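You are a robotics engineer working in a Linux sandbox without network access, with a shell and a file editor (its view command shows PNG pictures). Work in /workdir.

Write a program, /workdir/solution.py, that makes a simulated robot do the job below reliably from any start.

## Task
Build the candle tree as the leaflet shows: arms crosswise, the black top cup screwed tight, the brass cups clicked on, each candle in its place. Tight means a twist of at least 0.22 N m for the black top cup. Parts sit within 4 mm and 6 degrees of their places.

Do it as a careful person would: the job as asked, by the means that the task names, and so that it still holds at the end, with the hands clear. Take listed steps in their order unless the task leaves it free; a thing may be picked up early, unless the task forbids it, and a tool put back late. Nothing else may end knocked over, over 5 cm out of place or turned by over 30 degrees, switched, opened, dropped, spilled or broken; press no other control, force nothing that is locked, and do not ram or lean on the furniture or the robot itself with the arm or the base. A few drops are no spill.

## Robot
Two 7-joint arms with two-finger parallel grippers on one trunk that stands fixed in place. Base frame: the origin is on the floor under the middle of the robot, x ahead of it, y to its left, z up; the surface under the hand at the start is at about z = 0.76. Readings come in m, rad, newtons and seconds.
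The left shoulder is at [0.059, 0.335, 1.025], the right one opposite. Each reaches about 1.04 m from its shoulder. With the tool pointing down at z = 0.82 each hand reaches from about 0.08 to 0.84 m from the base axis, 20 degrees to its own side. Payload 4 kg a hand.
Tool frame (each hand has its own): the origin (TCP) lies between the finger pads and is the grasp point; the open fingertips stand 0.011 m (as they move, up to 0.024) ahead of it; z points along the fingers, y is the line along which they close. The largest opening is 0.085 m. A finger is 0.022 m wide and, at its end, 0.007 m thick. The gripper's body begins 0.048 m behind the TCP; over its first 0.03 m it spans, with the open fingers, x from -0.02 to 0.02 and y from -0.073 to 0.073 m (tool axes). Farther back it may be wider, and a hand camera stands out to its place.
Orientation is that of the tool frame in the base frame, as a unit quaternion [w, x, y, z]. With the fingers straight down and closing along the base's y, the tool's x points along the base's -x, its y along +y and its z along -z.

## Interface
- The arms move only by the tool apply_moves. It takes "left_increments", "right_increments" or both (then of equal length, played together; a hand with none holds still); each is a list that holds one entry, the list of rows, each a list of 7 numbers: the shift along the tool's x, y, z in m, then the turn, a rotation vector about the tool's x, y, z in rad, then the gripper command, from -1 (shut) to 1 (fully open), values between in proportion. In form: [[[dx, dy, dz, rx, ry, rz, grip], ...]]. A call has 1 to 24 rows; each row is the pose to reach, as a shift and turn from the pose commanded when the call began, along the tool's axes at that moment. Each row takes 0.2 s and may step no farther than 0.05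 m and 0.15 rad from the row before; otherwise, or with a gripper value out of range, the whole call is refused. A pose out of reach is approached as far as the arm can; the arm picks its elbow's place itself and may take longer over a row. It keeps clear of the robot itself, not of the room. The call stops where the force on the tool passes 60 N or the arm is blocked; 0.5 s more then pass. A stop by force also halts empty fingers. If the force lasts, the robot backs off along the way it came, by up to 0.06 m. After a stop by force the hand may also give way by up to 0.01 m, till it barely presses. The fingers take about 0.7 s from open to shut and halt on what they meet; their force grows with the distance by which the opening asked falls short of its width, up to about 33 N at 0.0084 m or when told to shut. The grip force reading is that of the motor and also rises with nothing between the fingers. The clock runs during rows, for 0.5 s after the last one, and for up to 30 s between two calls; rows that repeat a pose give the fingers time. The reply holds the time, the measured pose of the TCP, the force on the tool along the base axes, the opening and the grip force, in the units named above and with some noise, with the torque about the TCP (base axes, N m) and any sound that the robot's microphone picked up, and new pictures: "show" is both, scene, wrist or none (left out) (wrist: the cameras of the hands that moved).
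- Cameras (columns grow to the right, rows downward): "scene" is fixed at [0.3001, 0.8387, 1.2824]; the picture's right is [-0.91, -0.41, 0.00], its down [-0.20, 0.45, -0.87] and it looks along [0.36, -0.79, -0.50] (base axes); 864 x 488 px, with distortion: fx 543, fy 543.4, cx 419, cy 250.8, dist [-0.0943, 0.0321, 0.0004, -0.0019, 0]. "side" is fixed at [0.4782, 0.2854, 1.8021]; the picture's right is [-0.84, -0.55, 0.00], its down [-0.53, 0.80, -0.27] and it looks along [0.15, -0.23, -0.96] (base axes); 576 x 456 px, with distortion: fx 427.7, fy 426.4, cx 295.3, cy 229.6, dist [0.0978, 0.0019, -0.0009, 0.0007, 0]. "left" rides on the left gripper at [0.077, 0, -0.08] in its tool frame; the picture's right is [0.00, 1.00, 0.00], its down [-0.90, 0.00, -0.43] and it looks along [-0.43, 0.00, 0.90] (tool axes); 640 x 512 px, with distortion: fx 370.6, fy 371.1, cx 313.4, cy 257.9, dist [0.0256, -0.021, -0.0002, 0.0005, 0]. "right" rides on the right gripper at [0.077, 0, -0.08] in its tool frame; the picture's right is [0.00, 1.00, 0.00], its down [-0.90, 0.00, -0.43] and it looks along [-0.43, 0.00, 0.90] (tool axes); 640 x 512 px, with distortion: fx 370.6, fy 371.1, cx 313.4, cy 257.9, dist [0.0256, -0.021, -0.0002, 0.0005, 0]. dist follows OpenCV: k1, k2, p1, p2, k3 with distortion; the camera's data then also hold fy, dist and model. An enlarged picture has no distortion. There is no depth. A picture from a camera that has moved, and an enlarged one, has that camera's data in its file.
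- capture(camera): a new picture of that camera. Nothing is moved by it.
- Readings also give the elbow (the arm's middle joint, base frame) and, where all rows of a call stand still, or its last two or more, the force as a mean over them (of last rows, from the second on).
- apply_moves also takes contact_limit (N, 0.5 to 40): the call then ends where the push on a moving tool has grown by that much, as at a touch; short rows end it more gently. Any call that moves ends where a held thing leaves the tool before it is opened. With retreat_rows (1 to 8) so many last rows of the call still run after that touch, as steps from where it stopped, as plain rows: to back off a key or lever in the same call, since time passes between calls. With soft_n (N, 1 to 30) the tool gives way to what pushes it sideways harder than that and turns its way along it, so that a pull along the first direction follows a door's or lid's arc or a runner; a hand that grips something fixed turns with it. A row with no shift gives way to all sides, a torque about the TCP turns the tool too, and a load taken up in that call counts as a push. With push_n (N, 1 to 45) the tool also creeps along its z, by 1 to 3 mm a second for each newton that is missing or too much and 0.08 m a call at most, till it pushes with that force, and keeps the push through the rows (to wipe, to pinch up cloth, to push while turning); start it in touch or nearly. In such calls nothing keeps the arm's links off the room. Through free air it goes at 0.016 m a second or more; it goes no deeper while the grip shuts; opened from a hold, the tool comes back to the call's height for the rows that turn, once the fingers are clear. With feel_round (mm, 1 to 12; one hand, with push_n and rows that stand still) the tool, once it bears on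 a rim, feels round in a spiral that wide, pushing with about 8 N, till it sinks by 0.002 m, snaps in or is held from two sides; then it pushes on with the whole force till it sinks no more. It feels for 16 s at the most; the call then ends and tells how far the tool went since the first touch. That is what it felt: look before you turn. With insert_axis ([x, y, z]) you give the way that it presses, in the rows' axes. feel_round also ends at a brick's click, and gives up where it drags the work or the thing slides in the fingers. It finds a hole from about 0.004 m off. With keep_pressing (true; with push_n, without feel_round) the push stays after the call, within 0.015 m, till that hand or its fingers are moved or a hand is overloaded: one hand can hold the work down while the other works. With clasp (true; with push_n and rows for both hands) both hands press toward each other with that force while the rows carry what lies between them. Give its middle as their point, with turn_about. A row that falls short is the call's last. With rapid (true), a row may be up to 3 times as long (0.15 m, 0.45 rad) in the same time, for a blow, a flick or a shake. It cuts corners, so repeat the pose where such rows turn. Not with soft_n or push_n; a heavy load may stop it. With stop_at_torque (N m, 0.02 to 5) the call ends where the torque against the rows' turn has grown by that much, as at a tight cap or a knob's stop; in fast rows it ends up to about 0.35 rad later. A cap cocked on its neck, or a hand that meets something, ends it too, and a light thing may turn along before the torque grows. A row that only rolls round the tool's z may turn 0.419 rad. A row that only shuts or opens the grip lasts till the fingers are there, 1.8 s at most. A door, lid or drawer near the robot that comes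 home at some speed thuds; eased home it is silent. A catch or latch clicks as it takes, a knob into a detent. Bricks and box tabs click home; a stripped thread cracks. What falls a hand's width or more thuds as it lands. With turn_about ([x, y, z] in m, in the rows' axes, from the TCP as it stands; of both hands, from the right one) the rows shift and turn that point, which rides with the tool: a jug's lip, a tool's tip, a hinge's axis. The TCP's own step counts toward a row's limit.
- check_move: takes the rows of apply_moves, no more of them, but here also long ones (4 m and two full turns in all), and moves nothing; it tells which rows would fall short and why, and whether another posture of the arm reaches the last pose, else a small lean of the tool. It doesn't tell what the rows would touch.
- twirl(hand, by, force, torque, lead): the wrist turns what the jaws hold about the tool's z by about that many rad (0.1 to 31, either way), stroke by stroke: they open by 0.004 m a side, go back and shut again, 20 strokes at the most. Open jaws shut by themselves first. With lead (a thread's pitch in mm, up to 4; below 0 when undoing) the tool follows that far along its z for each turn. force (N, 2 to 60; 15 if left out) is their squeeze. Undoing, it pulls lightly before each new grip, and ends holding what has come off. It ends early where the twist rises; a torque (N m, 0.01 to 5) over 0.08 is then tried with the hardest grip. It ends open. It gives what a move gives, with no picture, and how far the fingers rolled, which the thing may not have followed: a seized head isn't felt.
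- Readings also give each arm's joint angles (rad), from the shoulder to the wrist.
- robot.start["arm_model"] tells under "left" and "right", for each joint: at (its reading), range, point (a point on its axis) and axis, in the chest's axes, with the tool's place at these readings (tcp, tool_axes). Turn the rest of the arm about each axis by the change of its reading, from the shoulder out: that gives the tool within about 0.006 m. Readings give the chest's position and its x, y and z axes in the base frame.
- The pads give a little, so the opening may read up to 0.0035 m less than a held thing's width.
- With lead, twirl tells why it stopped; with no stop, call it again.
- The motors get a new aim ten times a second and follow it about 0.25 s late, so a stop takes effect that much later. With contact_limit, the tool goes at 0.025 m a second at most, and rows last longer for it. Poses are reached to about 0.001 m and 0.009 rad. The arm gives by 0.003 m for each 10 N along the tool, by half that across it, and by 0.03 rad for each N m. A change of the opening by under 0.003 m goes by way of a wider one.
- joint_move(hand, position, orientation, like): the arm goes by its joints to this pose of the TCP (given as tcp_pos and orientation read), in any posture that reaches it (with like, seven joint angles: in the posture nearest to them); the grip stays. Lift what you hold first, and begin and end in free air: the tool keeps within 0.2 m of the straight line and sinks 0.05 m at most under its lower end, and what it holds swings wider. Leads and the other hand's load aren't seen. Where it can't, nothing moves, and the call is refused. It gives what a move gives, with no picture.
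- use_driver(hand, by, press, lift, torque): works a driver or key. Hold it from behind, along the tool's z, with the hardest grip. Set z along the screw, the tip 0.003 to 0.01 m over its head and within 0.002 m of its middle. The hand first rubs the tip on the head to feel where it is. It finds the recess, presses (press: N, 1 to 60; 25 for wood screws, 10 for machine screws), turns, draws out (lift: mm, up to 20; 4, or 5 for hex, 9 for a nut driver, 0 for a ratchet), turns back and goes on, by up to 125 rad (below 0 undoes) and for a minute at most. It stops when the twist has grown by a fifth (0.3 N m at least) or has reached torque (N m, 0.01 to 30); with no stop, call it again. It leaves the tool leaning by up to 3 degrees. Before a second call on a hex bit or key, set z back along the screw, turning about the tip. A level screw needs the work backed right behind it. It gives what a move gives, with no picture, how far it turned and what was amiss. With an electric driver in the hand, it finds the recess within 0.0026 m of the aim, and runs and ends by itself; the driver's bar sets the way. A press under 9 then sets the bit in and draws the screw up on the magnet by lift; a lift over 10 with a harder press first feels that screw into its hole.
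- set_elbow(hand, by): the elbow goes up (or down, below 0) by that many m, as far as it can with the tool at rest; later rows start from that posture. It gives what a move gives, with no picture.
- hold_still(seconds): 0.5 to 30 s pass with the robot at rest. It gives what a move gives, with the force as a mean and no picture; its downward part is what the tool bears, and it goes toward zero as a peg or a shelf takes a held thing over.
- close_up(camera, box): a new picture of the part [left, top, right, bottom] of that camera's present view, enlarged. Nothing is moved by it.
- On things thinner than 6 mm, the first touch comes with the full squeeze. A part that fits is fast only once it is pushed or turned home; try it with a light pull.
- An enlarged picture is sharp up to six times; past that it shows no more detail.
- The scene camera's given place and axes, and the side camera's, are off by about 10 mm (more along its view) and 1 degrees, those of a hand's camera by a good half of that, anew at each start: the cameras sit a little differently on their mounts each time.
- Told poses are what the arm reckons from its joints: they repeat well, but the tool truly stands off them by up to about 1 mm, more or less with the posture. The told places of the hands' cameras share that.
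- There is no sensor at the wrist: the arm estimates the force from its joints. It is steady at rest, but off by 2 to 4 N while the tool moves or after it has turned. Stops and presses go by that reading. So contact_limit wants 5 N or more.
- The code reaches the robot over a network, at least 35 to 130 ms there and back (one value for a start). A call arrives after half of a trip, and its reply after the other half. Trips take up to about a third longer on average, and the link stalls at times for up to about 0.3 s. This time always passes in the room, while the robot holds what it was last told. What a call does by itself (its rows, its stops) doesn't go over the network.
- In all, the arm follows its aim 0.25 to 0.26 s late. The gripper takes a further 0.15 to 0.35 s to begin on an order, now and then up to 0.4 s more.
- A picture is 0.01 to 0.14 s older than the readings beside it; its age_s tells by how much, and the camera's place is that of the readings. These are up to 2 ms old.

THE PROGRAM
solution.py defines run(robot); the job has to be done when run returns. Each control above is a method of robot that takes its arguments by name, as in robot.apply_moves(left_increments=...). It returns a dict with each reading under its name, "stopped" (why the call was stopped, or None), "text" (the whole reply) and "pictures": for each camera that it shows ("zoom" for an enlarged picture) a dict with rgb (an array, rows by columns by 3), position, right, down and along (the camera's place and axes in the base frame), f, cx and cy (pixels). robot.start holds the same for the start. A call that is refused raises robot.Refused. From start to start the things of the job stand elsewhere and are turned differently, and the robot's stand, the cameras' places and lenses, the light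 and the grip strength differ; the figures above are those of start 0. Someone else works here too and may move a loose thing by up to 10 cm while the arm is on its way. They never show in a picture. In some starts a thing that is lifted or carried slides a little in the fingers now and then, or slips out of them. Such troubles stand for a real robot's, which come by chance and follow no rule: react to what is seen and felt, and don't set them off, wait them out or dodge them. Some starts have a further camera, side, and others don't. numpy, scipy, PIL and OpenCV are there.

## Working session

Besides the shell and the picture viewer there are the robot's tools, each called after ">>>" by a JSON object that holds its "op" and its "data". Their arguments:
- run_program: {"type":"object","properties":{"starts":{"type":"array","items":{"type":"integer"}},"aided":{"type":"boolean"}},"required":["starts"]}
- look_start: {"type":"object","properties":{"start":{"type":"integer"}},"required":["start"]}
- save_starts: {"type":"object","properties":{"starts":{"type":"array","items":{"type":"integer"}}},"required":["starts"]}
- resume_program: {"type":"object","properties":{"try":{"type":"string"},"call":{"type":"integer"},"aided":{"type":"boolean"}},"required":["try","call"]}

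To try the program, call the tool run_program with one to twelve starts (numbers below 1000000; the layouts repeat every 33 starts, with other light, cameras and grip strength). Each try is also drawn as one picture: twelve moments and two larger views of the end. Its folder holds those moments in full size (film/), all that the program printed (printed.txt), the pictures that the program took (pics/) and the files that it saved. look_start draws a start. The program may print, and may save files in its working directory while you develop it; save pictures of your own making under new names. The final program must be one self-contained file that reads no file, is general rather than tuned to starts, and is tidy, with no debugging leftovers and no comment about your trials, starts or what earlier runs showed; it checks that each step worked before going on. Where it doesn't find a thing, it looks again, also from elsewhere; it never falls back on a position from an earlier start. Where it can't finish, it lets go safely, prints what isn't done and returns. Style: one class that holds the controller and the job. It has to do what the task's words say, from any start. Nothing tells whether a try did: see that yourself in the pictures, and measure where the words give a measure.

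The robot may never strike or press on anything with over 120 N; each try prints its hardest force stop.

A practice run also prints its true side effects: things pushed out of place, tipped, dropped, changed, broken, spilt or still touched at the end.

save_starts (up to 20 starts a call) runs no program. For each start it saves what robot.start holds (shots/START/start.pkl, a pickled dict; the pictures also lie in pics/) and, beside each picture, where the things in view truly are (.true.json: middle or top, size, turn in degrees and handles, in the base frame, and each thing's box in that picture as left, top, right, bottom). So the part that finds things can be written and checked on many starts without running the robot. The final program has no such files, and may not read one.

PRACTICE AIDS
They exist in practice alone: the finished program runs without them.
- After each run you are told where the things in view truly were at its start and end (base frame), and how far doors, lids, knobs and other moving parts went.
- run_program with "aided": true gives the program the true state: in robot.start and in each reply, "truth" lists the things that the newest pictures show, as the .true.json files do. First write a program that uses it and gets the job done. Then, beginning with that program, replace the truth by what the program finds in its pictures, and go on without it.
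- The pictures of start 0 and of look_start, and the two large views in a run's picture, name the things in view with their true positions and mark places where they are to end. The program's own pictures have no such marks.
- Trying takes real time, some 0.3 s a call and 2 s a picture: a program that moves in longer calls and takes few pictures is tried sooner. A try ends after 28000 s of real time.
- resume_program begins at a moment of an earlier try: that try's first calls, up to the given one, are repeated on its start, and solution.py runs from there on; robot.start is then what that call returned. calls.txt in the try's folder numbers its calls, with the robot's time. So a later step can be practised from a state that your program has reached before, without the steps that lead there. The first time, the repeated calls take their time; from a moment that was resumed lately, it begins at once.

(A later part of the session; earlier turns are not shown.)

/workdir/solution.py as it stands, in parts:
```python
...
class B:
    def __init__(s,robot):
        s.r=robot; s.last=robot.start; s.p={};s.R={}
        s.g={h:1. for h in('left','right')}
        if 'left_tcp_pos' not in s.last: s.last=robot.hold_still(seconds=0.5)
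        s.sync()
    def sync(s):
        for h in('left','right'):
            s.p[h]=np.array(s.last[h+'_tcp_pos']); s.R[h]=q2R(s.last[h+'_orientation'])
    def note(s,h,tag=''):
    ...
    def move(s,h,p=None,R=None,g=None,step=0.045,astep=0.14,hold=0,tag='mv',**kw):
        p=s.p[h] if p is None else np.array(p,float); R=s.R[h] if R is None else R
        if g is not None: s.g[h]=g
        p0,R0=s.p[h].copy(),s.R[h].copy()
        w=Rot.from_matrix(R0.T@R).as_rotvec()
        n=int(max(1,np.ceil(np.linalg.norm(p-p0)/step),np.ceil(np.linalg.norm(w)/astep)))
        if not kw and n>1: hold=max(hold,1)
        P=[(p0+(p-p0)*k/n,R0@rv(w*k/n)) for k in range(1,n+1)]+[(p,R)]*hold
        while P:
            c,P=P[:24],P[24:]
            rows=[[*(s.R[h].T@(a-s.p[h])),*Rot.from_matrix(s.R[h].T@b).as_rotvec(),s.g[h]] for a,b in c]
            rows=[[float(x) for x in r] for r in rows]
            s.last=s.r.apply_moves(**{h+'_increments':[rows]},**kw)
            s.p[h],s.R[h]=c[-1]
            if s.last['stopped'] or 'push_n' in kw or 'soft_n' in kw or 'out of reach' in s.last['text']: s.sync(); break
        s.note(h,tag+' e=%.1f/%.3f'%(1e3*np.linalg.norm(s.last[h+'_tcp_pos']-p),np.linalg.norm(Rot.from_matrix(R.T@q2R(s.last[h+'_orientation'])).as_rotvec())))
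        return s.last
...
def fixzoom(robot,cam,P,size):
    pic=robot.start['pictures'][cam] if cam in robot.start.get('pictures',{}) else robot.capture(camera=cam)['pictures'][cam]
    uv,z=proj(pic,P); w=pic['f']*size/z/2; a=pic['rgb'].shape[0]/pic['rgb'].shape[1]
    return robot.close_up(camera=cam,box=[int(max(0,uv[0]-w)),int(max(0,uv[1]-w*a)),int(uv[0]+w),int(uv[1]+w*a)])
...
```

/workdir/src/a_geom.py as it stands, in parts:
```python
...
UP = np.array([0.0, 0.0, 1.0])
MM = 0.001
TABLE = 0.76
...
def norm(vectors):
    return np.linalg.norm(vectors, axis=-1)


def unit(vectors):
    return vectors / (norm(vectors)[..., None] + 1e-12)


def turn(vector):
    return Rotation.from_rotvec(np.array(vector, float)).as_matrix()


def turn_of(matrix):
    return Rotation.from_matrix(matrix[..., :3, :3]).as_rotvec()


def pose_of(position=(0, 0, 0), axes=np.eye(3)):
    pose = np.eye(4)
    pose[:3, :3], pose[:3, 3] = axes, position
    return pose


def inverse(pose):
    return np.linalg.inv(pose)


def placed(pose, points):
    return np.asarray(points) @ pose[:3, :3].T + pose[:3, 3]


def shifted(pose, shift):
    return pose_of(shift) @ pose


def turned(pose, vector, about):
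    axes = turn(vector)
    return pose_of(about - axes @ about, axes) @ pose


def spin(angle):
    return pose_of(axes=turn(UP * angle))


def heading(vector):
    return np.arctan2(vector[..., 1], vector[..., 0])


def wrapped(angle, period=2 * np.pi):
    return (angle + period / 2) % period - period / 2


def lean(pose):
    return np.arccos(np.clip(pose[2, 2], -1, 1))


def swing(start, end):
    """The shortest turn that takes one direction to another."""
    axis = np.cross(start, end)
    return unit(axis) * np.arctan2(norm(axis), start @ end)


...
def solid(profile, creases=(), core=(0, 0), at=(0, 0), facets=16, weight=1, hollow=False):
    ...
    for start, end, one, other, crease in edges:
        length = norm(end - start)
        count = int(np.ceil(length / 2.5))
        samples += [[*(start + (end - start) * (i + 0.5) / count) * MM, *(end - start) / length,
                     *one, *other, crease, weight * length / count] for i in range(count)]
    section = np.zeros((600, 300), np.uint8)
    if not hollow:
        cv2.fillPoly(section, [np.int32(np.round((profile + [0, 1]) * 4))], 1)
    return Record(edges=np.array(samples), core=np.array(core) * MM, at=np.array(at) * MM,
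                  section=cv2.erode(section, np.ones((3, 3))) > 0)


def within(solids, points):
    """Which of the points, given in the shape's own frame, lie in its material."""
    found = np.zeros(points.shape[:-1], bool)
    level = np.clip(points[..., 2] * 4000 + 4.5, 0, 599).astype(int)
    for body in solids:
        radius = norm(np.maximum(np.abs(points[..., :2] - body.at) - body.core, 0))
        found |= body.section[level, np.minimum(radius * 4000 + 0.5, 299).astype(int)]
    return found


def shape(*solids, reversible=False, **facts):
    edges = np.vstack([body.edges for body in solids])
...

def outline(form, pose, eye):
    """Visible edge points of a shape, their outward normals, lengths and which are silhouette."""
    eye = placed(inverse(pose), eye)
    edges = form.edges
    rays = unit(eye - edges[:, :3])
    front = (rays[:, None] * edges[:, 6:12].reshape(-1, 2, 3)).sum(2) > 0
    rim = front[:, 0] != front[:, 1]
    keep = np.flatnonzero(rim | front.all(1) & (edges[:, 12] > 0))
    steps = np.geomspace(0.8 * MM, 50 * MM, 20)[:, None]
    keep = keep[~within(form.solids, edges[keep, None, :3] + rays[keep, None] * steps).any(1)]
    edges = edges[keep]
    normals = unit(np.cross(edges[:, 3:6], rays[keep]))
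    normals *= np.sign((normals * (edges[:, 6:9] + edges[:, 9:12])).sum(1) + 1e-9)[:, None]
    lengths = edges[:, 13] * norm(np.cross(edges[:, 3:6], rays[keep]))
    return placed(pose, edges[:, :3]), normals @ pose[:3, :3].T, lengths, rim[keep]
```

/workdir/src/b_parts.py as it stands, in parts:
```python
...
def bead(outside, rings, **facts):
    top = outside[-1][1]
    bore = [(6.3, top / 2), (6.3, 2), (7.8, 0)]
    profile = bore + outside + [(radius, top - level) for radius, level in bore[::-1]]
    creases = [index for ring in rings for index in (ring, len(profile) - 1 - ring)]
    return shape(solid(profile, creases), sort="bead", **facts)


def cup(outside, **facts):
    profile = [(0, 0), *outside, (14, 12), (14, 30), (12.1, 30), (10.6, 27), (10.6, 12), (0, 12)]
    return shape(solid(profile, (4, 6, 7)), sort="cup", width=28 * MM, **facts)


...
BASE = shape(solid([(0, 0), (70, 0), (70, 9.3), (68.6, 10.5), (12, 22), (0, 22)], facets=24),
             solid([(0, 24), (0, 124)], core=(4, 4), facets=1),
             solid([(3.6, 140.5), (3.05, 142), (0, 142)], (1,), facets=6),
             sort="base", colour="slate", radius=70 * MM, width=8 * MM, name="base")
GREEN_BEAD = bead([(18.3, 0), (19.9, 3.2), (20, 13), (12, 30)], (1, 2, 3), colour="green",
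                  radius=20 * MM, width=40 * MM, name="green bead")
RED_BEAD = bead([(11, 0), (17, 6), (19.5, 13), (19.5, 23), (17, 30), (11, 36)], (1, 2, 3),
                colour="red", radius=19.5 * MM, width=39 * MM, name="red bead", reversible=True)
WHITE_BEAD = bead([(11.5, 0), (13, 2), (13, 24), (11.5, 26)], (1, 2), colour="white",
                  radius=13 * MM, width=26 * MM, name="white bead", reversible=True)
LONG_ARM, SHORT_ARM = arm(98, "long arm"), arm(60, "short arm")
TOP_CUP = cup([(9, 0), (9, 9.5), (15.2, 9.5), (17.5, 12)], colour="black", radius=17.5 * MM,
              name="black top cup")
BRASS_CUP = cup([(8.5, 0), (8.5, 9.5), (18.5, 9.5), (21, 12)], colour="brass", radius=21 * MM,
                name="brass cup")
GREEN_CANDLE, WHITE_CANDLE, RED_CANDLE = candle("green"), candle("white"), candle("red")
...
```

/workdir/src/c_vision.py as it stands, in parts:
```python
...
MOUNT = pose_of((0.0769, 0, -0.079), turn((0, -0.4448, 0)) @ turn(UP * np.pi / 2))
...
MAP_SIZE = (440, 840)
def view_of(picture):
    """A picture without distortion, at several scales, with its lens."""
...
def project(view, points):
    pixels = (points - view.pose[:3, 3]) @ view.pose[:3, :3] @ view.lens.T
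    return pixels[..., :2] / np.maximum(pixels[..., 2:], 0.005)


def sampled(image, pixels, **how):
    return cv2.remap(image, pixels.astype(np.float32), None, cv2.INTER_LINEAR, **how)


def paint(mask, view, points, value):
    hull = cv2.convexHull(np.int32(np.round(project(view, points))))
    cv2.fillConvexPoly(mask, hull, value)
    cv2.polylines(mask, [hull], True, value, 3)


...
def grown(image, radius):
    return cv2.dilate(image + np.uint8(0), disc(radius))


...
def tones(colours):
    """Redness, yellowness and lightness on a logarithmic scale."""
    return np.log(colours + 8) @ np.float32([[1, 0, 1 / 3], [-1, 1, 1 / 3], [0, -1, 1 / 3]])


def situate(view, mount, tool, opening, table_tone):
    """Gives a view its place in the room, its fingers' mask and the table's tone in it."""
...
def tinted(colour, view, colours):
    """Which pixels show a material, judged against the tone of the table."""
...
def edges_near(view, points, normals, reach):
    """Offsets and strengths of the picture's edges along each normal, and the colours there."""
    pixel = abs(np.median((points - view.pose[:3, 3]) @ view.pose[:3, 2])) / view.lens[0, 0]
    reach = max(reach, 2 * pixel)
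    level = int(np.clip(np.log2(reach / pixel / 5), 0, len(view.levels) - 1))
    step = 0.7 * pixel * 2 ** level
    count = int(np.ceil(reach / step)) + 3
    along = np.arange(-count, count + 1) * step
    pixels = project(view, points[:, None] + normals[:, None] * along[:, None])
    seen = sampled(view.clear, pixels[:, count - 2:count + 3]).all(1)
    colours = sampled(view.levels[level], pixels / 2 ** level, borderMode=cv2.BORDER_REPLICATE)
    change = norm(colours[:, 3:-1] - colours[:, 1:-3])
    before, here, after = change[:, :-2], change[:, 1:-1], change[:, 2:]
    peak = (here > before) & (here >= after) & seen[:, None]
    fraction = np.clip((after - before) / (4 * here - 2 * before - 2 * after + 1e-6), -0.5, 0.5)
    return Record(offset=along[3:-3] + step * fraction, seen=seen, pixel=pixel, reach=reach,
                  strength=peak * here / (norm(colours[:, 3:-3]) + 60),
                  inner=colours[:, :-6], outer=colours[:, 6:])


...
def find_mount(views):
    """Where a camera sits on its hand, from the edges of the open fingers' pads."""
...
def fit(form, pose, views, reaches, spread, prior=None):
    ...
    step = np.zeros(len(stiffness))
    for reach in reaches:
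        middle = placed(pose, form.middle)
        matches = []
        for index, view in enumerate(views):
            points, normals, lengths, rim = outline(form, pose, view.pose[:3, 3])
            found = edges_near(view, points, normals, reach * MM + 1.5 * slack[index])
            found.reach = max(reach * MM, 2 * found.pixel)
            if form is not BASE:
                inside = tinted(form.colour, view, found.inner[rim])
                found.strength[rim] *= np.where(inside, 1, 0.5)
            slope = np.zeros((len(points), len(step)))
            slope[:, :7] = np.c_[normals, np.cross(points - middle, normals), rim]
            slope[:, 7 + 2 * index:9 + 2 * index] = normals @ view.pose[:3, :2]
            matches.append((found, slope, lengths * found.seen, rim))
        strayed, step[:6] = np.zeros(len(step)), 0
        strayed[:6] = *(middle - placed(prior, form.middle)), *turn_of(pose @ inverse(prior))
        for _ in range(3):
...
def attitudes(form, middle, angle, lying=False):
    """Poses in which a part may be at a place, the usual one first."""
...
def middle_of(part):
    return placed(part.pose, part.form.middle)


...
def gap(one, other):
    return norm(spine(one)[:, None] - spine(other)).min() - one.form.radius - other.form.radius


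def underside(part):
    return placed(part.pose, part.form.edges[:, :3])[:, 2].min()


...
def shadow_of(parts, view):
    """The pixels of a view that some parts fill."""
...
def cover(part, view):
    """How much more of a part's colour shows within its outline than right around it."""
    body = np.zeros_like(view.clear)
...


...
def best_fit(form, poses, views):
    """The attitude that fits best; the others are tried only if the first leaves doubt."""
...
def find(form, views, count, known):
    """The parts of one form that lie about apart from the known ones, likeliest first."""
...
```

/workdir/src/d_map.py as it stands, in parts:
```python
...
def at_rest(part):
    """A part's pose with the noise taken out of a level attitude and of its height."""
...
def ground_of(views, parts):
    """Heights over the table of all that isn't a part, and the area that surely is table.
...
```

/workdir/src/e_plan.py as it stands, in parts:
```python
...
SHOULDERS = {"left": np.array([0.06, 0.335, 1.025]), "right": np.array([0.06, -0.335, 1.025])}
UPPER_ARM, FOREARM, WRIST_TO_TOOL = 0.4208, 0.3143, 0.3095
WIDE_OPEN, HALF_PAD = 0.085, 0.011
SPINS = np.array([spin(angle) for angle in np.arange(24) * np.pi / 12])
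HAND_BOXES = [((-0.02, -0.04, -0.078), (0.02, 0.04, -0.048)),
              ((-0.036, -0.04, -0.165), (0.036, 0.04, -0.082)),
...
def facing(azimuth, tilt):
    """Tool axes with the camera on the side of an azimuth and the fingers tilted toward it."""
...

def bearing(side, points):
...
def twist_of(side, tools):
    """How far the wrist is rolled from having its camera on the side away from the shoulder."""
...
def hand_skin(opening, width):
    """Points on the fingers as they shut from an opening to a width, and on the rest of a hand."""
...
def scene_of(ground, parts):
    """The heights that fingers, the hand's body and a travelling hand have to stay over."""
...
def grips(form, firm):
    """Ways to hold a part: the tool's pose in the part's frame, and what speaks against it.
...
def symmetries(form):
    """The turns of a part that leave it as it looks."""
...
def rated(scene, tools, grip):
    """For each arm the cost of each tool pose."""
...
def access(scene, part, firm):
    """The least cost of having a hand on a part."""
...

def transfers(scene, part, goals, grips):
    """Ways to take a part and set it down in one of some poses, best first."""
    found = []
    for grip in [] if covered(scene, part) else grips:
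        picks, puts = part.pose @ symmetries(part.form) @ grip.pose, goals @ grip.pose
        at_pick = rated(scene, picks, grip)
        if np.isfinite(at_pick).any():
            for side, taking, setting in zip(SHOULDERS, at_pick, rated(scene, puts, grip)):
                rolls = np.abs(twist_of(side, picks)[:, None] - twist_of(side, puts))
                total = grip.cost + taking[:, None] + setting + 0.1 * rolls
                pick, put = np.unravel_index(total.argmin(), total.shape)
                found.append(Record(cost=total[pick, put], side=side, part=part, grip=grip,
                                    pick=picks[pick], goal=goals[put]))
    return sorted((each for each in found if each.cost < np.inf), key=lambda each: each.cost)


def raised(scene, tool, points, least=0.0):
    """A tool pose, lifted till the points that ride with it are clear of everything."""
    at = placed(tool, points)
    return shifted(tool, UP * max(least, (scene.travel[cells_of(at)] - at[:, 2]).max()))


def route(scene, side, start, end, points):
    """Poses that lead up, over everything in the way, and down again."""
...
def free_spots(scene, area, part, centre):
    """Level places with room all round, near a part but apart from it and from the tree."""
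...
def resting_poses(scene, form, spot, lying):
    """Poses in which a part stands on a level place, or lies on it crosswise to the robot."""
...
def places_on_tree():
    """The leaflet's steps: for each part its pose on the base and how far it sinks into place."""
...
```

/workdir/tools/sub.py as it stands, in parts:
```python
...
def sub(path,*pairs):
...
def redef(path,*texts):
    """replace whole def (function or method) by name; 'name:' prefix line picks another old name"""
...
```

```bash
cd /workdir && python - <<'E'
import sys; sys.path.insert(0,'tools')
from sub import *
sub('src/a_geom.py','at=np.array(at) * MM,','at=np.r_[at, 0] * MM,','''    steps = np.geomspace(0.8 * MM, 50 * MM, 20)[:, None]
''','''    steps = np.geomspace(0.8 * MM, max(50 * MM, 0.8 * form.height), 24)[:, None]
''','''def outline(''','''def assembly(parts):
    """Upright parts, square to each other, as one shape. Those with play only hide the others."""
    solids = []
    for part in parts:
        axes = part.pose[:3, :3]
        for body in part.form.solids:
            edges = body.edges[:0 if part.form.sort in ("bead", "candle") else None].copy()
            edges[:, :12] = (edges[:, :12].reshape(-1, 3) @ axes.T).reshape(-1, 12)
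            edges[:, :3] += part.pose[:3, 3]
            solids.append(Record(edges=edges, core=np.abs(axes[:2, :2] @ body.core),
                                 at=placed(part.pose, body.at), section=body.section))
    return shape(*solids, sort="base", name="tree")


def outline(''')
redef('src/a_geom.py','''
def within(solids, points):
    """Which of the points, given in the shape's own frame, lie in its material."""
    found = np.zeros(points.shape[:-1], bool)
    for body in solids:
        x, y, z = np.moveaxis(points - body.at, -1, 0)
        radius = np.hypot(np.maximum(abs(x) - body.core[0], 0), np.maximum(abs(y) - body.core[1], 0))
        found |= body.section[np.clip(z * 4000 + 4.5, 0, 599).astype(int),
                              np.minimum(radius * 4000 + 0.5, 299).astype(int)]
    return found
''')
sub('src/b_parts.py','GREEN_BEAD = bead(','POST = shape(*BASE.solids[1:], sort="base", name="post")\nGREEN_BEAD = bead(')
sub('src/c_vision.py','''    pixel = abs(np.median((points - view.pose[:3, 3]) @ view.pose[:3, 2])) / view.lens[0, 0]
''','''    shown = sampled(view.clear, project(view, points[None]))[0] + 1e-6
    depth = np.average((points - view.pose[:3, 3]) @ view.pose[:3, 2], weights=shown)
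    pixel = max(depth, 0.03) / view.lens[0, 0]
''','            if form is not BASE:\n','            if form.sort != "base":\n')
E
cat > src/f_job.py <<'E'
from e_plan import *  #-


class Trouble(Exception):
    """Something isn't as the robot expected it."""


class CandleTreeBuilder:
    """The controller and the job."""

    def __init__(self, robot):
        self.robot = robot
        self.reading = robot.start
        self.hands = {side: Record(side=side, opening=WIDE_OPEN, load=None, parked=False,
                                   mount=MOUNT, mount_trust=0.0) for side in SHOULDERS}
        for hand in self.hands.values():
            hand.aim = self.tool(hand)
        self.steps = places_on_tree()
        self.places = sum(self.steps, [])
        self.tree = self.ground = self.area = None
        self.loose = []

    # -----------------------------------------------------------------------------------------
    # Moving
    # -----------------------------------------------------------------------------------------

    def tool(self, hand):
        w, x, y, z = self.reading[hand.side + "_orientation"]
        return pose_of(self.reading[hand.side + "_tcp_pos"],
                       Rotation.from_quat([x, y, z, w]).as_matrix())

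    def width(self, hand):
        return self.reading[hand.side + "_width"]

    def rows(self, hand, poses):
        rows, last = [], np.zeros(3)
        for step in inverse(hand.aim) @ poses:
            rotation = turn_of(step)
            last = min(rotation, rotation - 2 * np.pi * unit(rotation), key=lambda v: norm(v - last))
            rows.append(np.r_[step[:3, 3], last, 2 * hand.opening / WIDE_OPEN - 1].tolist())
        return {hand.side + "_increments": [rows]}

    def go(self, hand, *poses, pace=0.04, turn_pace=0.14, rest=1, **how):
        """Moves straight from pose to pose; tells whether nothing stopped it."""
        steps = []
        for start, end in zip((hand.aim, *poses), poses):
            shift, rotation = end[:3, 3] - start[:3, 3], turn_of(end @ inverse(start))
            count = int(max(norm(shift) / pace, norm(rotation) / turn_pace)) + 1
            steps += [shifted(turned(start, share * rotation, start[:3, 3]), share * shift)
                      for share in np.arange(1, count + 1) / count]
        steps += steps[-1:] * rest
        hand.parked = False
        for first in range(0, len(steps), 20):
            batch = steps[first:first + 20]
            self.reading = self.robot.apply_moves(**self.rows(hand, batch), **how)
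            stop, tool = self.reading["stopped"], self.tool(hand)
            if stop or "out of reach" in self.reading["text"]:
                nearest = min(batch, key=lambda step: norm(step[:3, 3] - tool[:3, 3]))
                on_line = "row's line" in self.reading["text"]
                hand.aim = pose_of(tool[:3, 3], nearest[:3, :3]) if on_line else tool
                self.check_load(hand)
                return False
            hand.aim = batch[-1]
        self.check_load(hand)
        return True

    def check_load(self, hand):
        if hand.load and self.width(hand) < 0.55 * hand.grip.width:
            name, hand.load = hand.load.form.name, None
            raise Trouble(f"the {name} slipped out of the fingers")

    def settle(self, hand, goal, tolerance=0.4 * MM):
        """Goes to a pose nearby and corrects what the arm lags behind its aim."""
        self.go(hand, goal)
        for _ in range(4):
            tool = self.tool(hand)
            if norm(goal[:3, 3] - tool[:3, 3]) < tolerance:
                break
            hand.aim = pose_of(tool[:3, 3], turn(0.3 * turn_of(tool @ inverse(goal))) @ goal[:3, :3])
            self.go(hand, goal, rest=0)
        if norm(goal[:3, 3] - self.tool(hand)[:3, 3]) > 3 * MM:
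            raise Trouble(f"the {hand.side} hand didn't get to its aim")

    def set_fingers(self, hand, opening):
        hand.opening = opening
        self.go(hand, hand.aim, rest=2)

    def outfit(self, hand, grip=None, load=None):
        """Points on a hand and on what it holds, in the tool's frame."""
        opening = grip.gape if grip else WIDE_OPEN
        points = np.vstack(hand_skin(opening, grip.width if grip else 0.0))
        return np.r_[points, placed(load.pose, load.form.skin[::5])] if load else points

    def travel(self, hand, goal, points):
        way = route(self.scene(), hand.side, hand.aim, goal, points)
        if not self.go(hand, way[0], *way, rest=2):
            raise Trouble(f"the {hand.side} hand was held up on its way")

    def rise(self, hand):
        points = self.outfit(hand, hand.grip, hand.load)
        self.go(hand, raised(self.scene(), hand.aim, points, 0.03), pace=0.02)

    def perch(self, hand, eye, azimuth=0.0):
        """The tool pose that puts a hand's camera at a place, looking straight down."""
        return pose_of(eye, facing(azimuth, 0.448)) @ pose_of(-MOUNT[:3, 3])

    def park(self, hand):
        """Takes a hand out of the way, and its arm out of a contorted posture."""
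        if hand.parked:
            return
        rest = self.perch(hand, (0.55, 1.7 * SHOULDERS[hand.side][1], TABLE + 0.42))
        way = route(self.scene(), hand.side, hand.aim, rest, self.outfit(hand))
        arrived = self.go(hand, way[0], *way)
        joints = np.abs(self.reading[hand.side + "_joint angles"])
        if not arrived or joints[[0, 2, 4, 6]].max() > 1.7:
            self.unwind(hand, rest)
        hand.parked = True

    def unwind(self, hand, pose):
        x, y, z, w = Rotation.from_matrix(pose[:3, :3]).as_quat().tolist()
        try:
            self.reading = self.robot.joint_move(hand=hand.side, position=pose[:3, 3].tolist(),
                                                 orientation=[w, x, y, z],
                                                 like=[0, 0.3, 0, 1.6, 0, 0.8, 0])
        except self.robot.Refused:
            return
        hand.aim = self.tool(hand) if self.reading["stopped"] else pose

    def enlist(self, side):
        """Gives the table over to one hand."""
        for hand in self.hands.values():
            if hand.side != side:
                self.park(hand)
        return self.hands[side]

    # -----------------------------------------------------------------------------------------
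    # Looking
    # -----------------------------------------------------------------------------------------

    def built(self, frame=None, places=None):
        """The base and the parts on it."""
        frame = self.tree if frame is None else frame
        places = [place for place in self.places if place.filled] if places is None else places
        return [Record(form=BASE, pose=frame)] + [Record(form=place.form, pose=frame @ place.local)
                                                  for place in places]

    def scene(self, without=None):
        if self.ground is None:
            return scene_of(np.full(MAP_SIZE, 0.22, np.float32), [])
        return scene_of(self.ground, self.built() + [p for p in self.loose if p is not without])

    def look(self, hand, point=None, radius=None):
        """A view from a hand's camera, enlarged round a point if one is given."""
        tool = self.tool(hand)
        if point is None:
            picture = self.robot.capture(camera=hand.side)["pictures"][hand.side]
        else:
            camera = Record(pose=tool @ hand.mount, lens=hand.lens)
            depth = max((point - camera.pose[:3, 3]) @ camera.pose[:3, 2], 0.05)
            half = hand.size * np.clip(radius * hand.lens[0, 0] / depth / hand.size[1], 0.085, 0.49)
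            middle = np.clip(project(camera, point), half, hand.size - half)
            box = np.r_[middle - half, middle + half].astype(int).tolist()
            picture = self.robot.close_up(camera=hand.side, box=box)["pictures"]["zoom"]
        return situate(view_of(picture), hand.mount, tool, self.width(hand), hand.tone)

    def look_at(self, hand, part):
        """An enlarged view of a part, without the pixels of what stands before it."""
        middle = middle_of(part)
        view = self.look(hand, middle, part.form.reach + 0.012)
        eye, foot = view.pose[:3, 3], underside(part)
        for other in self.built() + self.loose:
            for body in other.form.solids if norm(middle_of(other) - middle) > MM else []:
                points = placed(other.pose, body.edges[:, :3])
                nearer = norm(points - eye).min() < norm(middle - eye)
                if nearer and points[:, 2].max() > foot + 9 * MM:
                    points[:, 2] = np.maximum(points[:, 2], foot)
                    paint(view.clear, view, points, 0)
        return view

    def sight(self, hand, part):
        """Where a part is, seen from where the hand is; None if it isn't about where it should."""
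        view = self.look_at(hand, part)
        seen = fit(part.form, part.pose, [view], (5, 3, 2, 1.2, 0.8), (4, 4, 1, 0.05, 0.05, 0.05))
        view.mask = np.uint8(tinted(part.form.colour, view, view.levels[0]))
        log("   sight cover %.2f" % cover(seen, view))  #d
        return seen if seen.quality > 0.3 and cover(seen, view) > 0.1 else None

    def views_round(self, part, distance):
        """Three enlarged views of a part from different sides."""
        middle = middle_of(part)
        side = min(SHOULDERS, key=lambda side: norm(middle - SHOULDERS[side])
                   + 0.1 * self.hands[side].parked)
        hand, azimuth, views = self.enlist(side), bearing(side, middle), []
        hand.opening, points = WIDE_OPEN, self.outfit(hand)
        for offset in ((-0.15, 0.5, 1), (-0.48, 0, 1), (-0.15, -0.5, 1)):
            for far in np.arange(distance, 0.4, 0.01):
                perch = self.perch(hand, middle + far * turn(UP * azimuth) @ offset, azimuth)
                if np.allclose(raised(self.scene(), perch, points), perch):
                    break
            self.travel(hand, perch, points)
            views.append(self.look_at(hand, part))
        return views

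    def examine(self, part):
        """Settles from near by how a part lies."""
        views = self.views_round(part, 0.15 + 0.8 * part.form.reach)
        angle = heading(part.pose[:3, 0 if part.form.sort == "arm" else 2])
        others = attitudes(part.form, middle_of(part), angle, lean(part.pose) > 0.5)
        seen = best_fit(part.form, [part.pose] + others, views)
        seen = fit(part.form, seen.pose, views, (1.5, 1, 0.8), (3, 3, 3, 0.2, 0.2, 0.2))
        if seen.quality < 0.3:
            raise Trouble(f"the {part.form.name} isn't where it was seen")
        part.pose, part.sure = at_rest(seen), True

    def measure_post(self):
        """Finds which way the square post is turned, and picks the long arm's direction."""
        views = self.views_round(Record(form=WHITE_CANDLE, pose=shifted(self.tree, 0.035 * UP)), 0.2)
        spread = (3, 3, 0.5, 0.002, 0.002, 0.15)
        place = fit(POST, self.tree, views, (4, 3, 2), spread).pose
        tries = [fit(POST, place @ spin(angle), views, (1, 0.7, 0.5, 0.4), spread)
                 for angle in np.arange(10) * np.pi / 20]
        pose = max(tries, key=lambda each: each.evidence).pose
        frames = [pose_of((*pose[:2, 3], TABLE)) @ spin(heading(pose[:3, 0]) + quarter * np.pi / 2)
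                  for quarter in (0, 1)]
        self.tree = min(frames, key=self.awkwardness)

    def awkwardness(self, frame):
        """How hard a tree's studs are to reach, and how much it overhangs loose parts."""
        *rest, cups, _ = self.steps
        scene = scene_of(self.ground, self.built(frame, sum(rest, [])))
        arm = Record(form=LONG_ARM, pose=frame)
        return (sum(min(access(scene, cup, True), 10) for cup in self.built(frame, cups)[1:])
                + sum(40 * max(0.06 - gap(arm, part), 0) for part in self.loose))

    def locate_tree(self, hand, point=None):
        """Corrects the tree's pose by a whole view, then by an enlarged one round a point."""
        form = assembly(self.built(np.eye(4)))
        looks = [(None, (6, 4, 3, 2, 1.2), (5, 5, 0.7, 0.002, 0.002, 0.05))]
        if point is not None:
            looks.append((point, (1.5, 1, 0.6, 0.4), (1, 1, 0.5, 0.001, 0.001, 0.005)))
        for point, reaches, spread in looks:
            view = self.look(hand, point, 0.03)
            if hand.load:
                held = Record(form=hand.load.form, pose=view.tool @ hand.load.pose)
                view.clear[grown(shadow_of([held], view), 4) > 0] = 0
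            if not self.steps[1][0].filled:
                spread = (*spread[:5], 0.001)
            seen = fit(form, self.tree, [view], reaches, spread)
            if seen.quality < 0.25 and point is None:
                raise Trouble("the tree isn't where it was")
            self.tree = pose_of(seen.pose[:3, 3]) @ spin(heading(seen.pose[:3, 0]))

    def look_in_hand(self, hand):
        """Corrects the pose of the held part in the fingers."""
        load = hand.load
        view = self.look(hand, placed(self.tool(hand), middle_of(load)), load.form.reach + 0.006)
        view.pose = hand.mount
        seen = fit(load.form, load.pose, [view], (5, 3, 2, 1.2, 0.8, 0.5),
                   (5, 0.4, 5, 0.015, 0.15, 0.015))
        if seen.quality < 0.25:
            raise Trouble(f"the {load.form.name} isn't held as it should be")
        load.pose = seen.pose

    def sweep(self, hand):
        """Views of a hand's half of the table from above."""
        across = 0.12 if hand.side == "left" else -0.08
        eyes = [(x, across + np.sign(across) * y, TABLE + 0.42) for x, y in (
            (0.45, 0.4), (0.45, 0.2), (0.45, 0), (0.7, 0), (0.7, 0.2), (0.7, 0.4))]
        hand.opening, views, tools = WIDE_OPEN, [], []
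        for eye in eyes:
            self.travel(hand, self.perch(hand, eye), self.outfit(hand))
            views.append(view_of(self.robot.capture(camera=hand.side)["pictures"][hand.side]))
            tools.append(self.tool(hand))
        self.park(hand)
        if hand.mount_trust < 0.85:
            hand.mount, hand.mount_trust = find_mount(views)
            hand.lens, hand.size = views[0].lens, views[0].size
            hand.tone = np.median([tones(view.levels[3][:40]) for view in views], (0, 1, 2))
        return [situate(view, hand.mount, tool, WIDE_OPEN, hand.tone)
                for view, tool in zip(views, tools)]

    def survey(self):
        """Finds the base, the loose parts and what else is on the table."""
        hands = sorted(self.hands.values(), key=lambda hand: hand.parked)
        views = [view for hand in hands for view in self.sweep(hand)]
        if self.tree is None:
            bases = [base for base in find(BASE, views, 1, []) if base.rank > 0.3]
            if not bases:
                raise Trouble("the base isn't to be seen")
            self.tree = pose_of((*bases[0].pose[:2, 3], TABLE))
        self.loose = []
        wanted = [place.form for place in self.places if not place.filled]
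        for form in {form.name: form for form in wanted}.values():
            count = sum(each is form for each in wanted)
            for part in find(form, views, count, self.built() + self.loose)[:count]:
                if part.rank > 0.2:
                    part.pose = at_rest(part)
                    part.sure = form.sort != "arm" and lean(part.pose) < 0.01 and part.rank > 0.4
                    self.loose.append(part)
        self.ground, self.area = ground_of(views, self.built() + self.loose)

    # -----------------------------------------------------------------------------------------
    # Handling parts
    # -----------------------------------------------------------------------------------------

    def choose(self, ways):
        """The first of some transfers that an arm can follow from where it is."""
        for way in ways[:12]:
            hand, scene = self.enlist(way.side), self.scene(way.part)
            load = Record(form=way.part.form, pose=inverse(way.grip.pose))
            poses = (route(scene, way.side, hand.aim, way.pick, self.outfit(hand, way.grip))
                     + route(scene, way.side, way.pick, way.goal @ way.grip.pose,
                             self.outfit(hand, way.grip, load)))
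            if "short" not in self.robot.check_move(**self.rows(hand, poses))["text"]:
                return way
        return None

    def take(self, way):
        """Grips a loose part, looking at it from above and once more before the fingers shut."""
        hand, part, pick = self.enlist(way.side), way.part, way.pick
        hand.grip, hand.opening = way.grip, way.grip.gape
        points = self.outfit(hand, way.grip)
        above = raised(self.scene(), pick, points, 0.04)
        self.travel(hand, above, points)
        for height in (above[2, 3] - pick[2, 3], 0):
            seen = self.sight(hand, part)
            if seen is None:
                raise Trouble(f"the {part.form.name} isn't where it was")
            seen.pose = at_rest(seen)
            correction = displacement(part, seen)
            pick, part.pose = correction @ pick, correction @ part.pose
            self.settle(hand, shifted(pick, UP * height), 0.8 * MM)
            if height and not self.go(hand, shifted(pick, 2 * MM * UP), contact_limit=8):
                if self.tool(hand)[2, 3] > pick[2, 3] + 4 * MM:
                    raise Trouble(f"the hand met something over the {part.form.name}")
        self.set_fingers(hand, 0.0)
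        if not -4.5 * MM < self.width(hand) - way.grip.width < 3 * MM:
            raise Trouble(f"the fingers didn't get hold of the {part.form.name}")
        hand.load = Record(form=part.form, pose=inverse(way.grip.pose))
        self.loose = [other for other in self.loose if other is not part]
        return hand

    def let_go(self, hand):
        hand.load = None
        self.set_fingers(hand, hand.grip.gape)

    def set_down(self, hand, goal):
        """Lays the held part on the table."""
        form, put = hand.load.form, goal @ inverse(hand.load.pose)
        points = self.outfit(hand, hand.grip, hand.load)
        self.travel(hand, shifted(put, 0.02 * UP), points)
        self.settle(hand, shifted(put, 0.012 * UP), MM)
        self.go(hand, put, pace=0.002, contact_limit=6)
        self.let_go(hand)
        part = Record(form=form, pose=goal, sure=form.sort != "arm" and lean(goal) < 0.01)
        part.pose = at_rest(part)
        self.loose.append(part)
        self.rise(hand)

    def set_aside(self, part):
        """Moves a part to where there is room, upright if that can be done."""
        if not part.sure:
            self.examine(part)
        scene = self.scene(part)
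        spots = free_spots(scene, self.area, part, self.tree[:3, 3])
        for lying, spot in product((False, True), spots):
            goals = resting_poses(scene, part.form, spot, lying)
            way = len(goals) and self.choose(transfers(scene, part, goals, grips(part.form, False)))
            if way:
                self.set_down(self.take(way), way.goal)
                return True
        return False

    def short_of(self, hand, seat):
        return self.tool(hand)[2, 3] - seat[2, 3]

    def feel_in(self, hand, force):
        self.go(hand, hand.aim, rest=2, push_n=force, feel_round=3,
                insert_axis=(-hand.aim[2, :3]).tolist())

    def line_up(self, hand, place, local):
        """Brings the held part just over its place; returns the tool's pose at the seat."""
        seat = self.tree @ local @ inverse(hand.load.pose)
        points = self.outfit(hand, hand.grip, hand.load)
        aside = seat[:3, 1] if place.form.sort == "arm" else np.cross(seat[:3, 1], UP)
        vantage = shifted(seat, (place.depth + 0.02) * UP + 0.04 * aside)
        self.travel(hand, raised(self.scene(), vantage, points), points)
        self.look_in_hand(hand)
        self.locate_tree(hand, (self.tree @ local)[:3, 3] + place.depth * UP)
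        seat = self.tree @ local @ inverse(hand.load.pose)
        self.go(hand, shifted(seat, UP * self.short_of(hand, seat)))
        self.go(hand, shifted(seat, UP * (place.depth + 0.012)), pace=0.015)
        self.look_in_hand(hand)
        seat = self.tree @ local @ inverse(hand.load.pose)
        self.settle(hand, shifted(seat, UP * (place.depth + 0.003)))
        return seat

    def lower(self, hand, height, pace, limit=7):
        """Lowers a hand to a height or till it bears on something."""
        drop = self.tool(hand)[2, 3] - height
        return drop < 0 or self.go(hand, shifted(hand.aim, -UP * drop), pace=pace,
                                   contact_limit=limit)

    def slide_on(self, hand, place, seat):
        """Lowers the held part onto its place; tells whether it got far enough."""
        left = {"cup": 6.5 * MM}.get(place.form.sort, 3 * MM)
        entered = seat[2, 3] + max(place.depth - 0.024, 0)
        if not self.lower(hand, entered, 0.002) and self.short_of(hand, seat) > left:
            self.feel_in(hand, 8)
        if self.short_of(hand, seat) > left:
            self.lower(hand, seat[2, 3], 0.005)
        return self.short_of(hand, seat) < left

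    def click_on(self, hand, seat):
        """Presses a brass cup home by small steps, so that the tree can't tip."""
        for _ in range(8):
            if "snap" in self.reading["text"]:
                break
            self.go(hand, shifted(hand.aim, -1.5 * MM * UP))
        clicked = "snap" in self.reading["text"]
        self.go(hand, shifted(hand.aim, UP * (self.tool(hand)[2, 3] - hand.aim[2, 3])))
        return clicked

    def screw_on(self, hand, place):
        """Turns the top cup stroke by stroke, till the whole tree turns with it."""
        axis = self.tree[:3, 3]
        start = shifted(hand.aim, -1.5 * MM * UP)
        self.go(hand, *(turned(start, -UP * angle, axis) for angle in np.linspace(0, 1.3, 6)))
        self.let_go(hand)
        place.filled = True
        self.rise(hand)
        side, grip, first, sweep = best_stroke(self.scene(), self.tree @ place.local)
        hand = self.enlist(side)
        hand.grip, hand.opening = grip, grip.gape
        done, yaw = 1.3, None

        def arc(start, end):
            level = place.local[2, 3] + max(25.5 - done, 0) * PITCH
            return [pose_of(self.tree[:3, 3] + UP * (level - angle * PITCH)) @ spin(first - angle)
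                    @ grip.pose for angle in np.linspace(start, end, int(abs(end - start) / 0.135) + 2)]

        points = self.outfit(hand, grip)
        self.travel(hand, raised(self.scene(), arc(0, 0)[0], points), points)
        self.locate_tree(hand)
        yaw = heading(self.tree[:3, 0])
        self.go(hand, arc(0, 0)[0], contact_limit=8)
        while done < 45:
            self.settle(hand, arc(0, 0)[0], 0.7 * MM)
            self.set_fingers(hand, 0.0)
            if abs(self.width(hand) - grip.width) > 4 * MM:
                break
            angle = stops = 0
            while angle < sweep - 0.05:
                end = min(sweep, angle + max(21 - done - angle, 0.35))
                free = self.go(hand, *arc(angle, end)[1:], turn_pace=0.14 if end - angle > 0.4 else 0.06,
                               stop_at_torque=0.5)
                angle += wrapped(first - heading((self.tool(hand) @ inverse(grip.pose))[:3, 0]) - angle - 2.7) + 2.7
                self.locate_tree(hand)
                stops += not free
                log("   screw", done + angle, stops, wrapped(yaw - heading(self.tree[:3, 0])))  #d
                if wrapped(yaw - heading(self.tree[:3, 0])) > 0.03 or stops > 2:
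                    self.let_go(hand)
                    self.rise(hand)
                    return
            done += angle
            self.set_fingers(hand, grip.gape)
            self.go(hand, *arc(angle, 0)[1:], rest=0)
        place.filled = False
        raise Trouble("the black top cup doesn't tighten")

    def mount(self, way, place):
        """Takes a part and fits it to the tree."""
        local = inverse(self.tree) @ way.goal
        hand = self.take(way)
        for _ in range(3):
            seat = self.line_up(hand, place, local)
            if self.slide_on(hand, place, seat):
                if place.form is TOP_CUP:
                    return self.screw_on(hand, place)
                if place.form is not BRASS_CUP or self.click_on(hand, seat):
                    break
            self.rise(hand)
        else:
            raise Trouble(f"the {place.form.name} doesn't go on")
        self.let_go(hand)
        place.filled = True
        self.rise(hand)
        if not self.sight(hand, Record(form=place.form, pose=self.tree @ place.local)):
            log("   NOT SEEN IN PLACE")  #d

    # -----------------------------------------------------------------------------------------
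    # The job
    # -----------------------------------------------------------------------------------------

    def shadowed(self):
        """The loose parts that the tree's arms would shut in."""
        def turn_of_form(form):
            return [any(place.form is form for place in step) for step in self.steps].index(True)

        for part in self.loose:
            due = turn_of_form(part.form)
            if due > 1 and norm((middle_of(part) - self.tree[:3, 3])[:2]) < 0.2:
                tree = self.built(places=sum(self.steps[:due + (len(self.steps[due]) > 1)], []))
                later = [other for other in self.loose if turn_of_form(other.form) > due]
                if access(scene_of(self.ground, tree + later), part, False) > 5:
                    yield part

    def advance(self, step):
        """Fits one part, or moves one so that this can be done."""
        place = max((place for place in step if not place.filled),
                    key=lambda place: norm((self.tree @ place.local)[:2, 3] - (0, -0.2)))
        if place.form is LONG_ARM and any(self.set_aside(part) for part in self.shadowed()):
            return
        parts = [part for part in self.loose if part.form is place.form]
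        if not parts:
            raise Trouble(f"no {place.form.name} is to be seen")
        goals = self.tree @ place.local @ symmetries(place.form)[:len(SPINS)]
        ways = sorted((way for part in parts for way in transfers(
            self.scene(part), part, goals, grips(place.form, True), 5 * (place.form is TOP_CUP))),
            key=lambda way: way.cost)
        part = ways[0].part if ways else parts[0]
        if not part.sure:
            return self.examine(part)
        way = self.choose([way for way in ways if way.part.sure])
        if way:
            return self.mount(way, place)
        nearest = sorted(self.loose, key=lambda other: gap(other, part))
        if not any(self.set_aside(other) for other in [part] + nearest[:4]):
            raise Trouble(f"there is no way to take the {place.form.name}")

    def face_forward(self):
        """Rolls the hands so that their cameras are on the side away from the robot."""
        for hand in self.hands.values():
            wrist = self.reading[hand.side + "_joint angles"][6] * (-1 if hand.side == "left" else 1)
            roll = wrist + wrapped(twist_of(hand.side, hand.aim) - wrist)
            self.go(hand, hand.aim @ spin(roll / 2), hand.aim @ spin(roll), rest=0)

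    def back_off(self):
        for hand in self.hands.values():
            if not hand.parked and hasattr(hand, "grip"):
                if not hand.load:
                    self.set_fingers(hand, max(hand.opening, hand.grip.gape))
                self.rise(hand)
                if hand.load:
                    raise RuntimeError("still holding")

    def build(self):
        self.face_forward()
        self.survey()
        self.measure_post()
        self.carry_on()

    def carry_on(self):
        troubles = 0
        for _ in range(60):
            steps = [step for step in self.steps if not all(place.filled for place in step)]
            if not steps or troubles > 3:
                break
            try:
                self.advance(steps[0])
            except Trouble as trouble:
                troubles += 1
                print(f"Looking again, as {trouble}.")
                self.back_off()
                self.survey()
        for hand in self.hands.values():
            self.park(hand)


def run(robot):
    CandleTreeBuilder(robot).build()
E
python - <<'E'
import sys; sys.path.insert(0,'tools')
from sub import *
sub('src/e_plan.py','''def transfers(scene, part, goals, grips):
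    """Ways to take a part and set it down in one of some poses, best first."""''','''def transfers(scene, part, goals, grips, sweep=0):
    """Ways to take a part and set it down in one of some poses, best first.

    With sweep, the hand must be free to go on through so many of the poses before that one.
    """''','''                rolls = np.abs(''','''                setting = np.max([np.roll(setting, back) for back in range(sweep + 1)], 0)
                rolls = np.abs(''','''def raised(''','''def best_stroke(scene, seat):
    """The arm, grip, first azimuth and angle of the longest easy turn of the top cup."""
    found = []
    for grip in grips(TOP_CUP, True):
        costs = rated(scene, pose_of(seat) @ SPINS @ grip.pose, grip)
        for (side, cost), first in product(zip(SHOULDERS, costs), range(len(SPINS))):
            worst = np.maximum.accumulate(cost[first - np.arange(17)])
            found += [(grip.cost + worst[count] + 12 / count, side, grip, first, count)
                      for count in range(2, len(worst))]
    _, side, grip, first, count = min(found, key=lambda each: each[0])
    return side, grip, first * np.pi / 12, count * np.pi / 12


def displacement(before, after):
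    """The least movement that takes a part from one of its poses to another."""
    axis = 0 if before.form.sort == "arm" else 2
    one, other = before.pose[:3, axis], after.pose[:3, axis]
    tilt = turned(np.eye(4), swing(one, other * np.sign(one @ other)), middle_of(before))
    return shifted(tilt, middle_of(after) - middle_of(before))


def raised(''','WIDE_OPEN, HALF_PAD = 0.085, 0.011\n','WIDE_OPEN, HALF_PAD = 0.085, 0.011\nPITCH = 1.25 * MM / (2 * np.pi)\n')
sub('src/f_job.py','''        self.let_go(hand)
        place.filled = True
        self.rise(hand)
        side, grip, first, sweep = best_stroke(self.scene(), self.tree @ place.local)
''','''        self.let_go(hand)
        side, grip, first, sweep = best_stroke(self.scene(), (self.tree @ place.local)[:3, 3])
        place.filled = True
        self.rise(hand)
''','''    def views_round(self, part, distance):
        """Three enlarged views of a part from different sides."""
        middle = middle_of(part)
''','''    def circle(self, middle, distance):
        """Takes a camera to three places round a point; yields its hand at each."""
''','''        hand, azimuth, views = self.enlist(side), bearing(side, middle), []
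''','''        hand, azimuth, scene = self.enlist(side), bearing(side, middle), self.scene()
''','np.allclose(raised(self.scene(), perch','np.allclose(raised(scene, perch','''            views.append(self.look_at(hand, part))
        return views
''','''            yield hand
''','''        views = self.views_round(part, 0.15 + 0.8 * part.form.reach)
''','''        views = [self.look_at(hand, part)
                 for hand in self.circle(middle_of(part), 0.15 + 0.8 * part.form.reach)]
''','''        views = self.views_round(Record(form=WHITE_CANDLE, pose=shifted(self.tree, 0.035 * UP)), 0.2)
''','''        middle = self.tree[:3, 3] + 0.09 * UP
        views = [self.look(hand, middle, 0.032) for hand in self.circle(middle, 0.17)]
''')
E
cat > tools/debug.py <<'E'


# ======================= development only =======================
import os, pickle, time, builtins, traceback
np.set_printoptions(precision=3, suppress=True, linewidth=200)
_LOG = open('log.txt', 'w'); _S = Record(n=0, t=0, truth=[], job=None, fits=0, quiet=0, t0=time.time())
FORMS = {f.name: f for f in (BASE, GREEN_BEAD, RED_BEAD, WHITE_BEAD, LONG_ARM, SHORT_ARM, TOP_CUP, BRASS_CUP, GREEN_CANDLE, WHITE_CANDLE, RED_CANDLE)}
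def log(*a): builtins.print(*[round(float(x), 3) if isinstance(x, float) else x for x in a], file=_LOG); _LOG.flush()
def print(*a): builtins.print(*a); log('!!', _S.n, *a)
def mm(v): return '[' + ' '.join('%.1f' % (x * 1e3) for x in v) + ']'
class _Robot:
    def __init__(s, r): s.r = r; s.start = r.start; s.Refused = r.Refused
    def __getattr__(s, name):
        def f(**k):
            _S.n += 1
            try: r = getattr(s.r, name)(**k)
            except s.Refused as e: log('   #%d' % _S.n, name, 'REFUSED', e); raise
            if name in ('capture', 'close_up'): _S.truth = r.get('truth') or []
            elif name == 'check_move':
                if 'short' in r['text']: log('   #%d check' % _S.n, r['text'][:170])
            else:
                h = k.get('hand') or ('left' if 'left_increments' in k else 'right'); _S.t = r['t']
                ex = [l[:130] for l in r['text'].split('\n') if not l.startswith(('t:', 'left_', 'right_', 'chest')) and 'allow a turn' not in l]
                who = [x.name for x in traceback.extract_stack() if x.name not in ('go', 'f', 'g')][-1]
                log('      #%d %.0fs %s %s' % (_S.n, r['t'], h[0], who), len(k.get(h + '_increments', [[]])[0]), mm(r[h + '_tcp_pos']), 'F', np.array(r[h + '_contact_force']), 'Tz', r[h + '_torque'][2], 'w%.1f' % (r[h + '_width'] * 1e3),
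                    *(['q', np.round(r[h + '_joint angles'], 1)] if who in ('travel', 'park', 'unwind') else []), *ex)
            return r
        return f
def _overlay(v, parts):
    im = np.uint8(np.clip(v.levels[0], 0, 255))[..., ::-1].copy(); im[(grown(v.clear, 1) > v.clear)] = (255, 255, 0)
    for (form, pose), c in zip(parts, ((0, 255, 255), (255, 0, 255))):
        for u in project(v, outline(form, pose, v.pose[:3, 3])[0])[::3 if c[1] else 1]:
            if np.abs(u).max() < 2000: cv2.circle(im, (int(u[0] * 16), int(u[1] * 16)), 20, c, -1, cv2.LINE_AA, 4)
    return im
def _true(form, pose):
    w = form.name.split(); c = placed(pose, (BASE if form.sort == 'base' else form).middle)
    T = [t for t in _S.truth if ('base' in t['name'] if form.sort == 'base' else w[0] in t['name'] and t['name'].endswith(w[-1]))]
    if not T: return ''
    t = min(T, key=lambda t: norm(c - t['centre']))
    return 'err %s tilt %.0f/%s' % (mm(c - t['centre']), np.degrees(lean(pose)), t['tilt']) + (' dyaw %.1f' % wrapped(np.degrees(heading(pose[:3, 0])) - t['yaw'], 90) if form.sort in ('arm', 'base') else '')
_fit = fit
def fit(form, pose, views, *a, **k):
    r = _fit(form, pose, views, *a, **k); who = [x.name for x in traceback.extract_stack() if x.name[0] != '<'][-2]
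    if who not in ('best_fit', 'find') and traceback.extract_stack()[-2].line.startswith(('seen', 'place')):
        v = views[0]; W = v.tool if who == 'look_in_hand' else np.eye(4); _S.fits += 1
        log('   #%d fit %s %s q%.2f' % (_S.n, who, form.name, r.quality), 'moved', mm(middle_of(r) - placed(pose, form.middle)), np.degrees(turn_of(r.pose @ inverse(pose))).round(1), _true(form, W @ r.pose))
        cv2.imwrite('f%04d_%s.jpg' % (_S.n, who), np.hstack([_overlay(v, [(form, pose), (form, r.pose)]) for v in views]))
    return r
def _pack(o):
    if isinstance(o, Record): return ('F', o.name) if hasattr(o, 'solids') else ('R', {k: _pack(v) for k, v in vars(o).items()})
    if isinstance(o, list): return ('L', [_pack(x) for x in o])
    if isinstance(o, dict): return ('D', {k: _pack(v) for k, v in o.items()})
    return ('V', o)
def _unpack(o):
    k, v = o
    return FORMS[v] if k == 'F' else Record(**_unpack(('D', v))) if k == 'R' else [_unpack(x) for x in v] if k == 'L' else {a: _unpack(b) for a, b in v.items()} if k == 'D' else v
def _wrap(name, before=None, after=None):
    f = getattr(CandleTreeBuilder, name, None)
    if not f: return
    def g(s, *a, **k):
        if before: before(s, *a)
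        r = f(s, *a, **k)
        if after: after(s, r, *a)
        return r
    setattr(CandleTreeBuilder, name, g)
def _save(s, *a):
    pickle.dump(_pack({k: v for k, v in vars(s).items() if k not in ('robot', 'reading', 'places')}), open('state%04d.pkl' % _S.n, 'wb'))
    n = sum(p.filled for p in s.places); log('== #%d %.0fs real %.0fs filled %d' % (_S.n, _S.t, time.time() - _S.t0, n))
    if n >= STOP: raise KeyboardInterrupt
_wrap('advance', _save); _wrap('inspect', _save)
_wrap('take', lambda s, w: log(' take', w.part.form.name, mm(middle_of(w.part)), 'lean %.0f' % np.degrees(lean(w.part.pose)), w.side, 'cost %.1f' % w.cost, 'tilt %.2f' % np.arctan2(w.grip.pose[0, 2], -w.grip.pose[2, 2]), mm(w.grip.pose[:3, 3]), 'twist %.1f>%.1f' % (twist_of(w.side, w.pick), twist_of(w.side, w.goal @ w.grip.pose)), 'to', mm(w.goal[:3, 3])))
_wrap('survey', None, lambda s, r, *a: log(' survey', [round(float(h.mount_trust), 2) for h in s.hands.values()], *['%s %s %.0f r%.2f;' % (p.form.name, np.round(middle_of(p), 3), np.degrees(lean(p.pose)), getattr(p, 'rank', 0)) for p in s.loose]))
_wrap('measure_post', None, lambda s, r: log(' post', mm(s.tree[:3, 3]), np.degrees(heading(s.tree[:3, 0])), _true(BASE, s.tree)))
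_wrap('slide_on', None, lambda s, r, h, p, seat: log(' slide_on', p.form.name, r, mm(s.tool(h)[:3, 3] - seat[:3, 3])))
_wrap('click_on', None, lambda s, r, h, seat: log(' click_on', r, mm(s.tool(h)[:3, 3] - seat[:3, 3])))
def run(robot):
    robot = _Robot(robot)
    try:
        if RESUME:
            _S.n = int(RESUME[-8:-4])
            if 'left_tcp_pos' not in robot.start: robot.start = robot.hold_still(seconds=0.5)
            job = CandleTreeBuilder(robot); old = _unpack(pickle.loads(STATE))
            for h in job.hands: vars(job.hands[h]).update(vars(old['hands'][h]))
            for p, q in zip(job.places, sum(old.pop('steps'), [])): p.filled = q.filled
            del old['hands']; vars(job).update(old); job.carry_on()
        else: CandleTreeBuilder(robot).build()
    except KeyboardInterrupt: pass
    except Exception: log(traceback.format_exc()); raise
    log('END #%d %.0fs real %.0fs' % (_S.n, _S.t, time.time() - _S.t0))
E
cat > tools/build.py <<'E'
"""build.py final | build.py [STOP] [state.pkl]"""
import sys,glob,re
final=sys.argv[1:2]==['final']
src=''.join(open(f).read() for f in sorted(glob.glob('/workdir/src/*.py')))
out=''.join(l for l in src.splitlines(True) if not l.rstrip().endswith(('#-','#d') if final else '#-'))
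if not final:
    r=sys.argv[2] if len(sys.argv)>2 else None
    out+='\nSTOP=%s; RESUME=%r; STATE=%r\n'%(sys.argv[1] if len(sys.argv)>1 else 99,r,r and open(r,'rb').read())+open('/workdir/tools/debug.py').read()
compile(out,'solution.py','exec'); open('/workdir/solution.py','w').write(out); print(out.count('\n'),'lines')
E
python tools/build.py 3
```

```text
1611 lines
```

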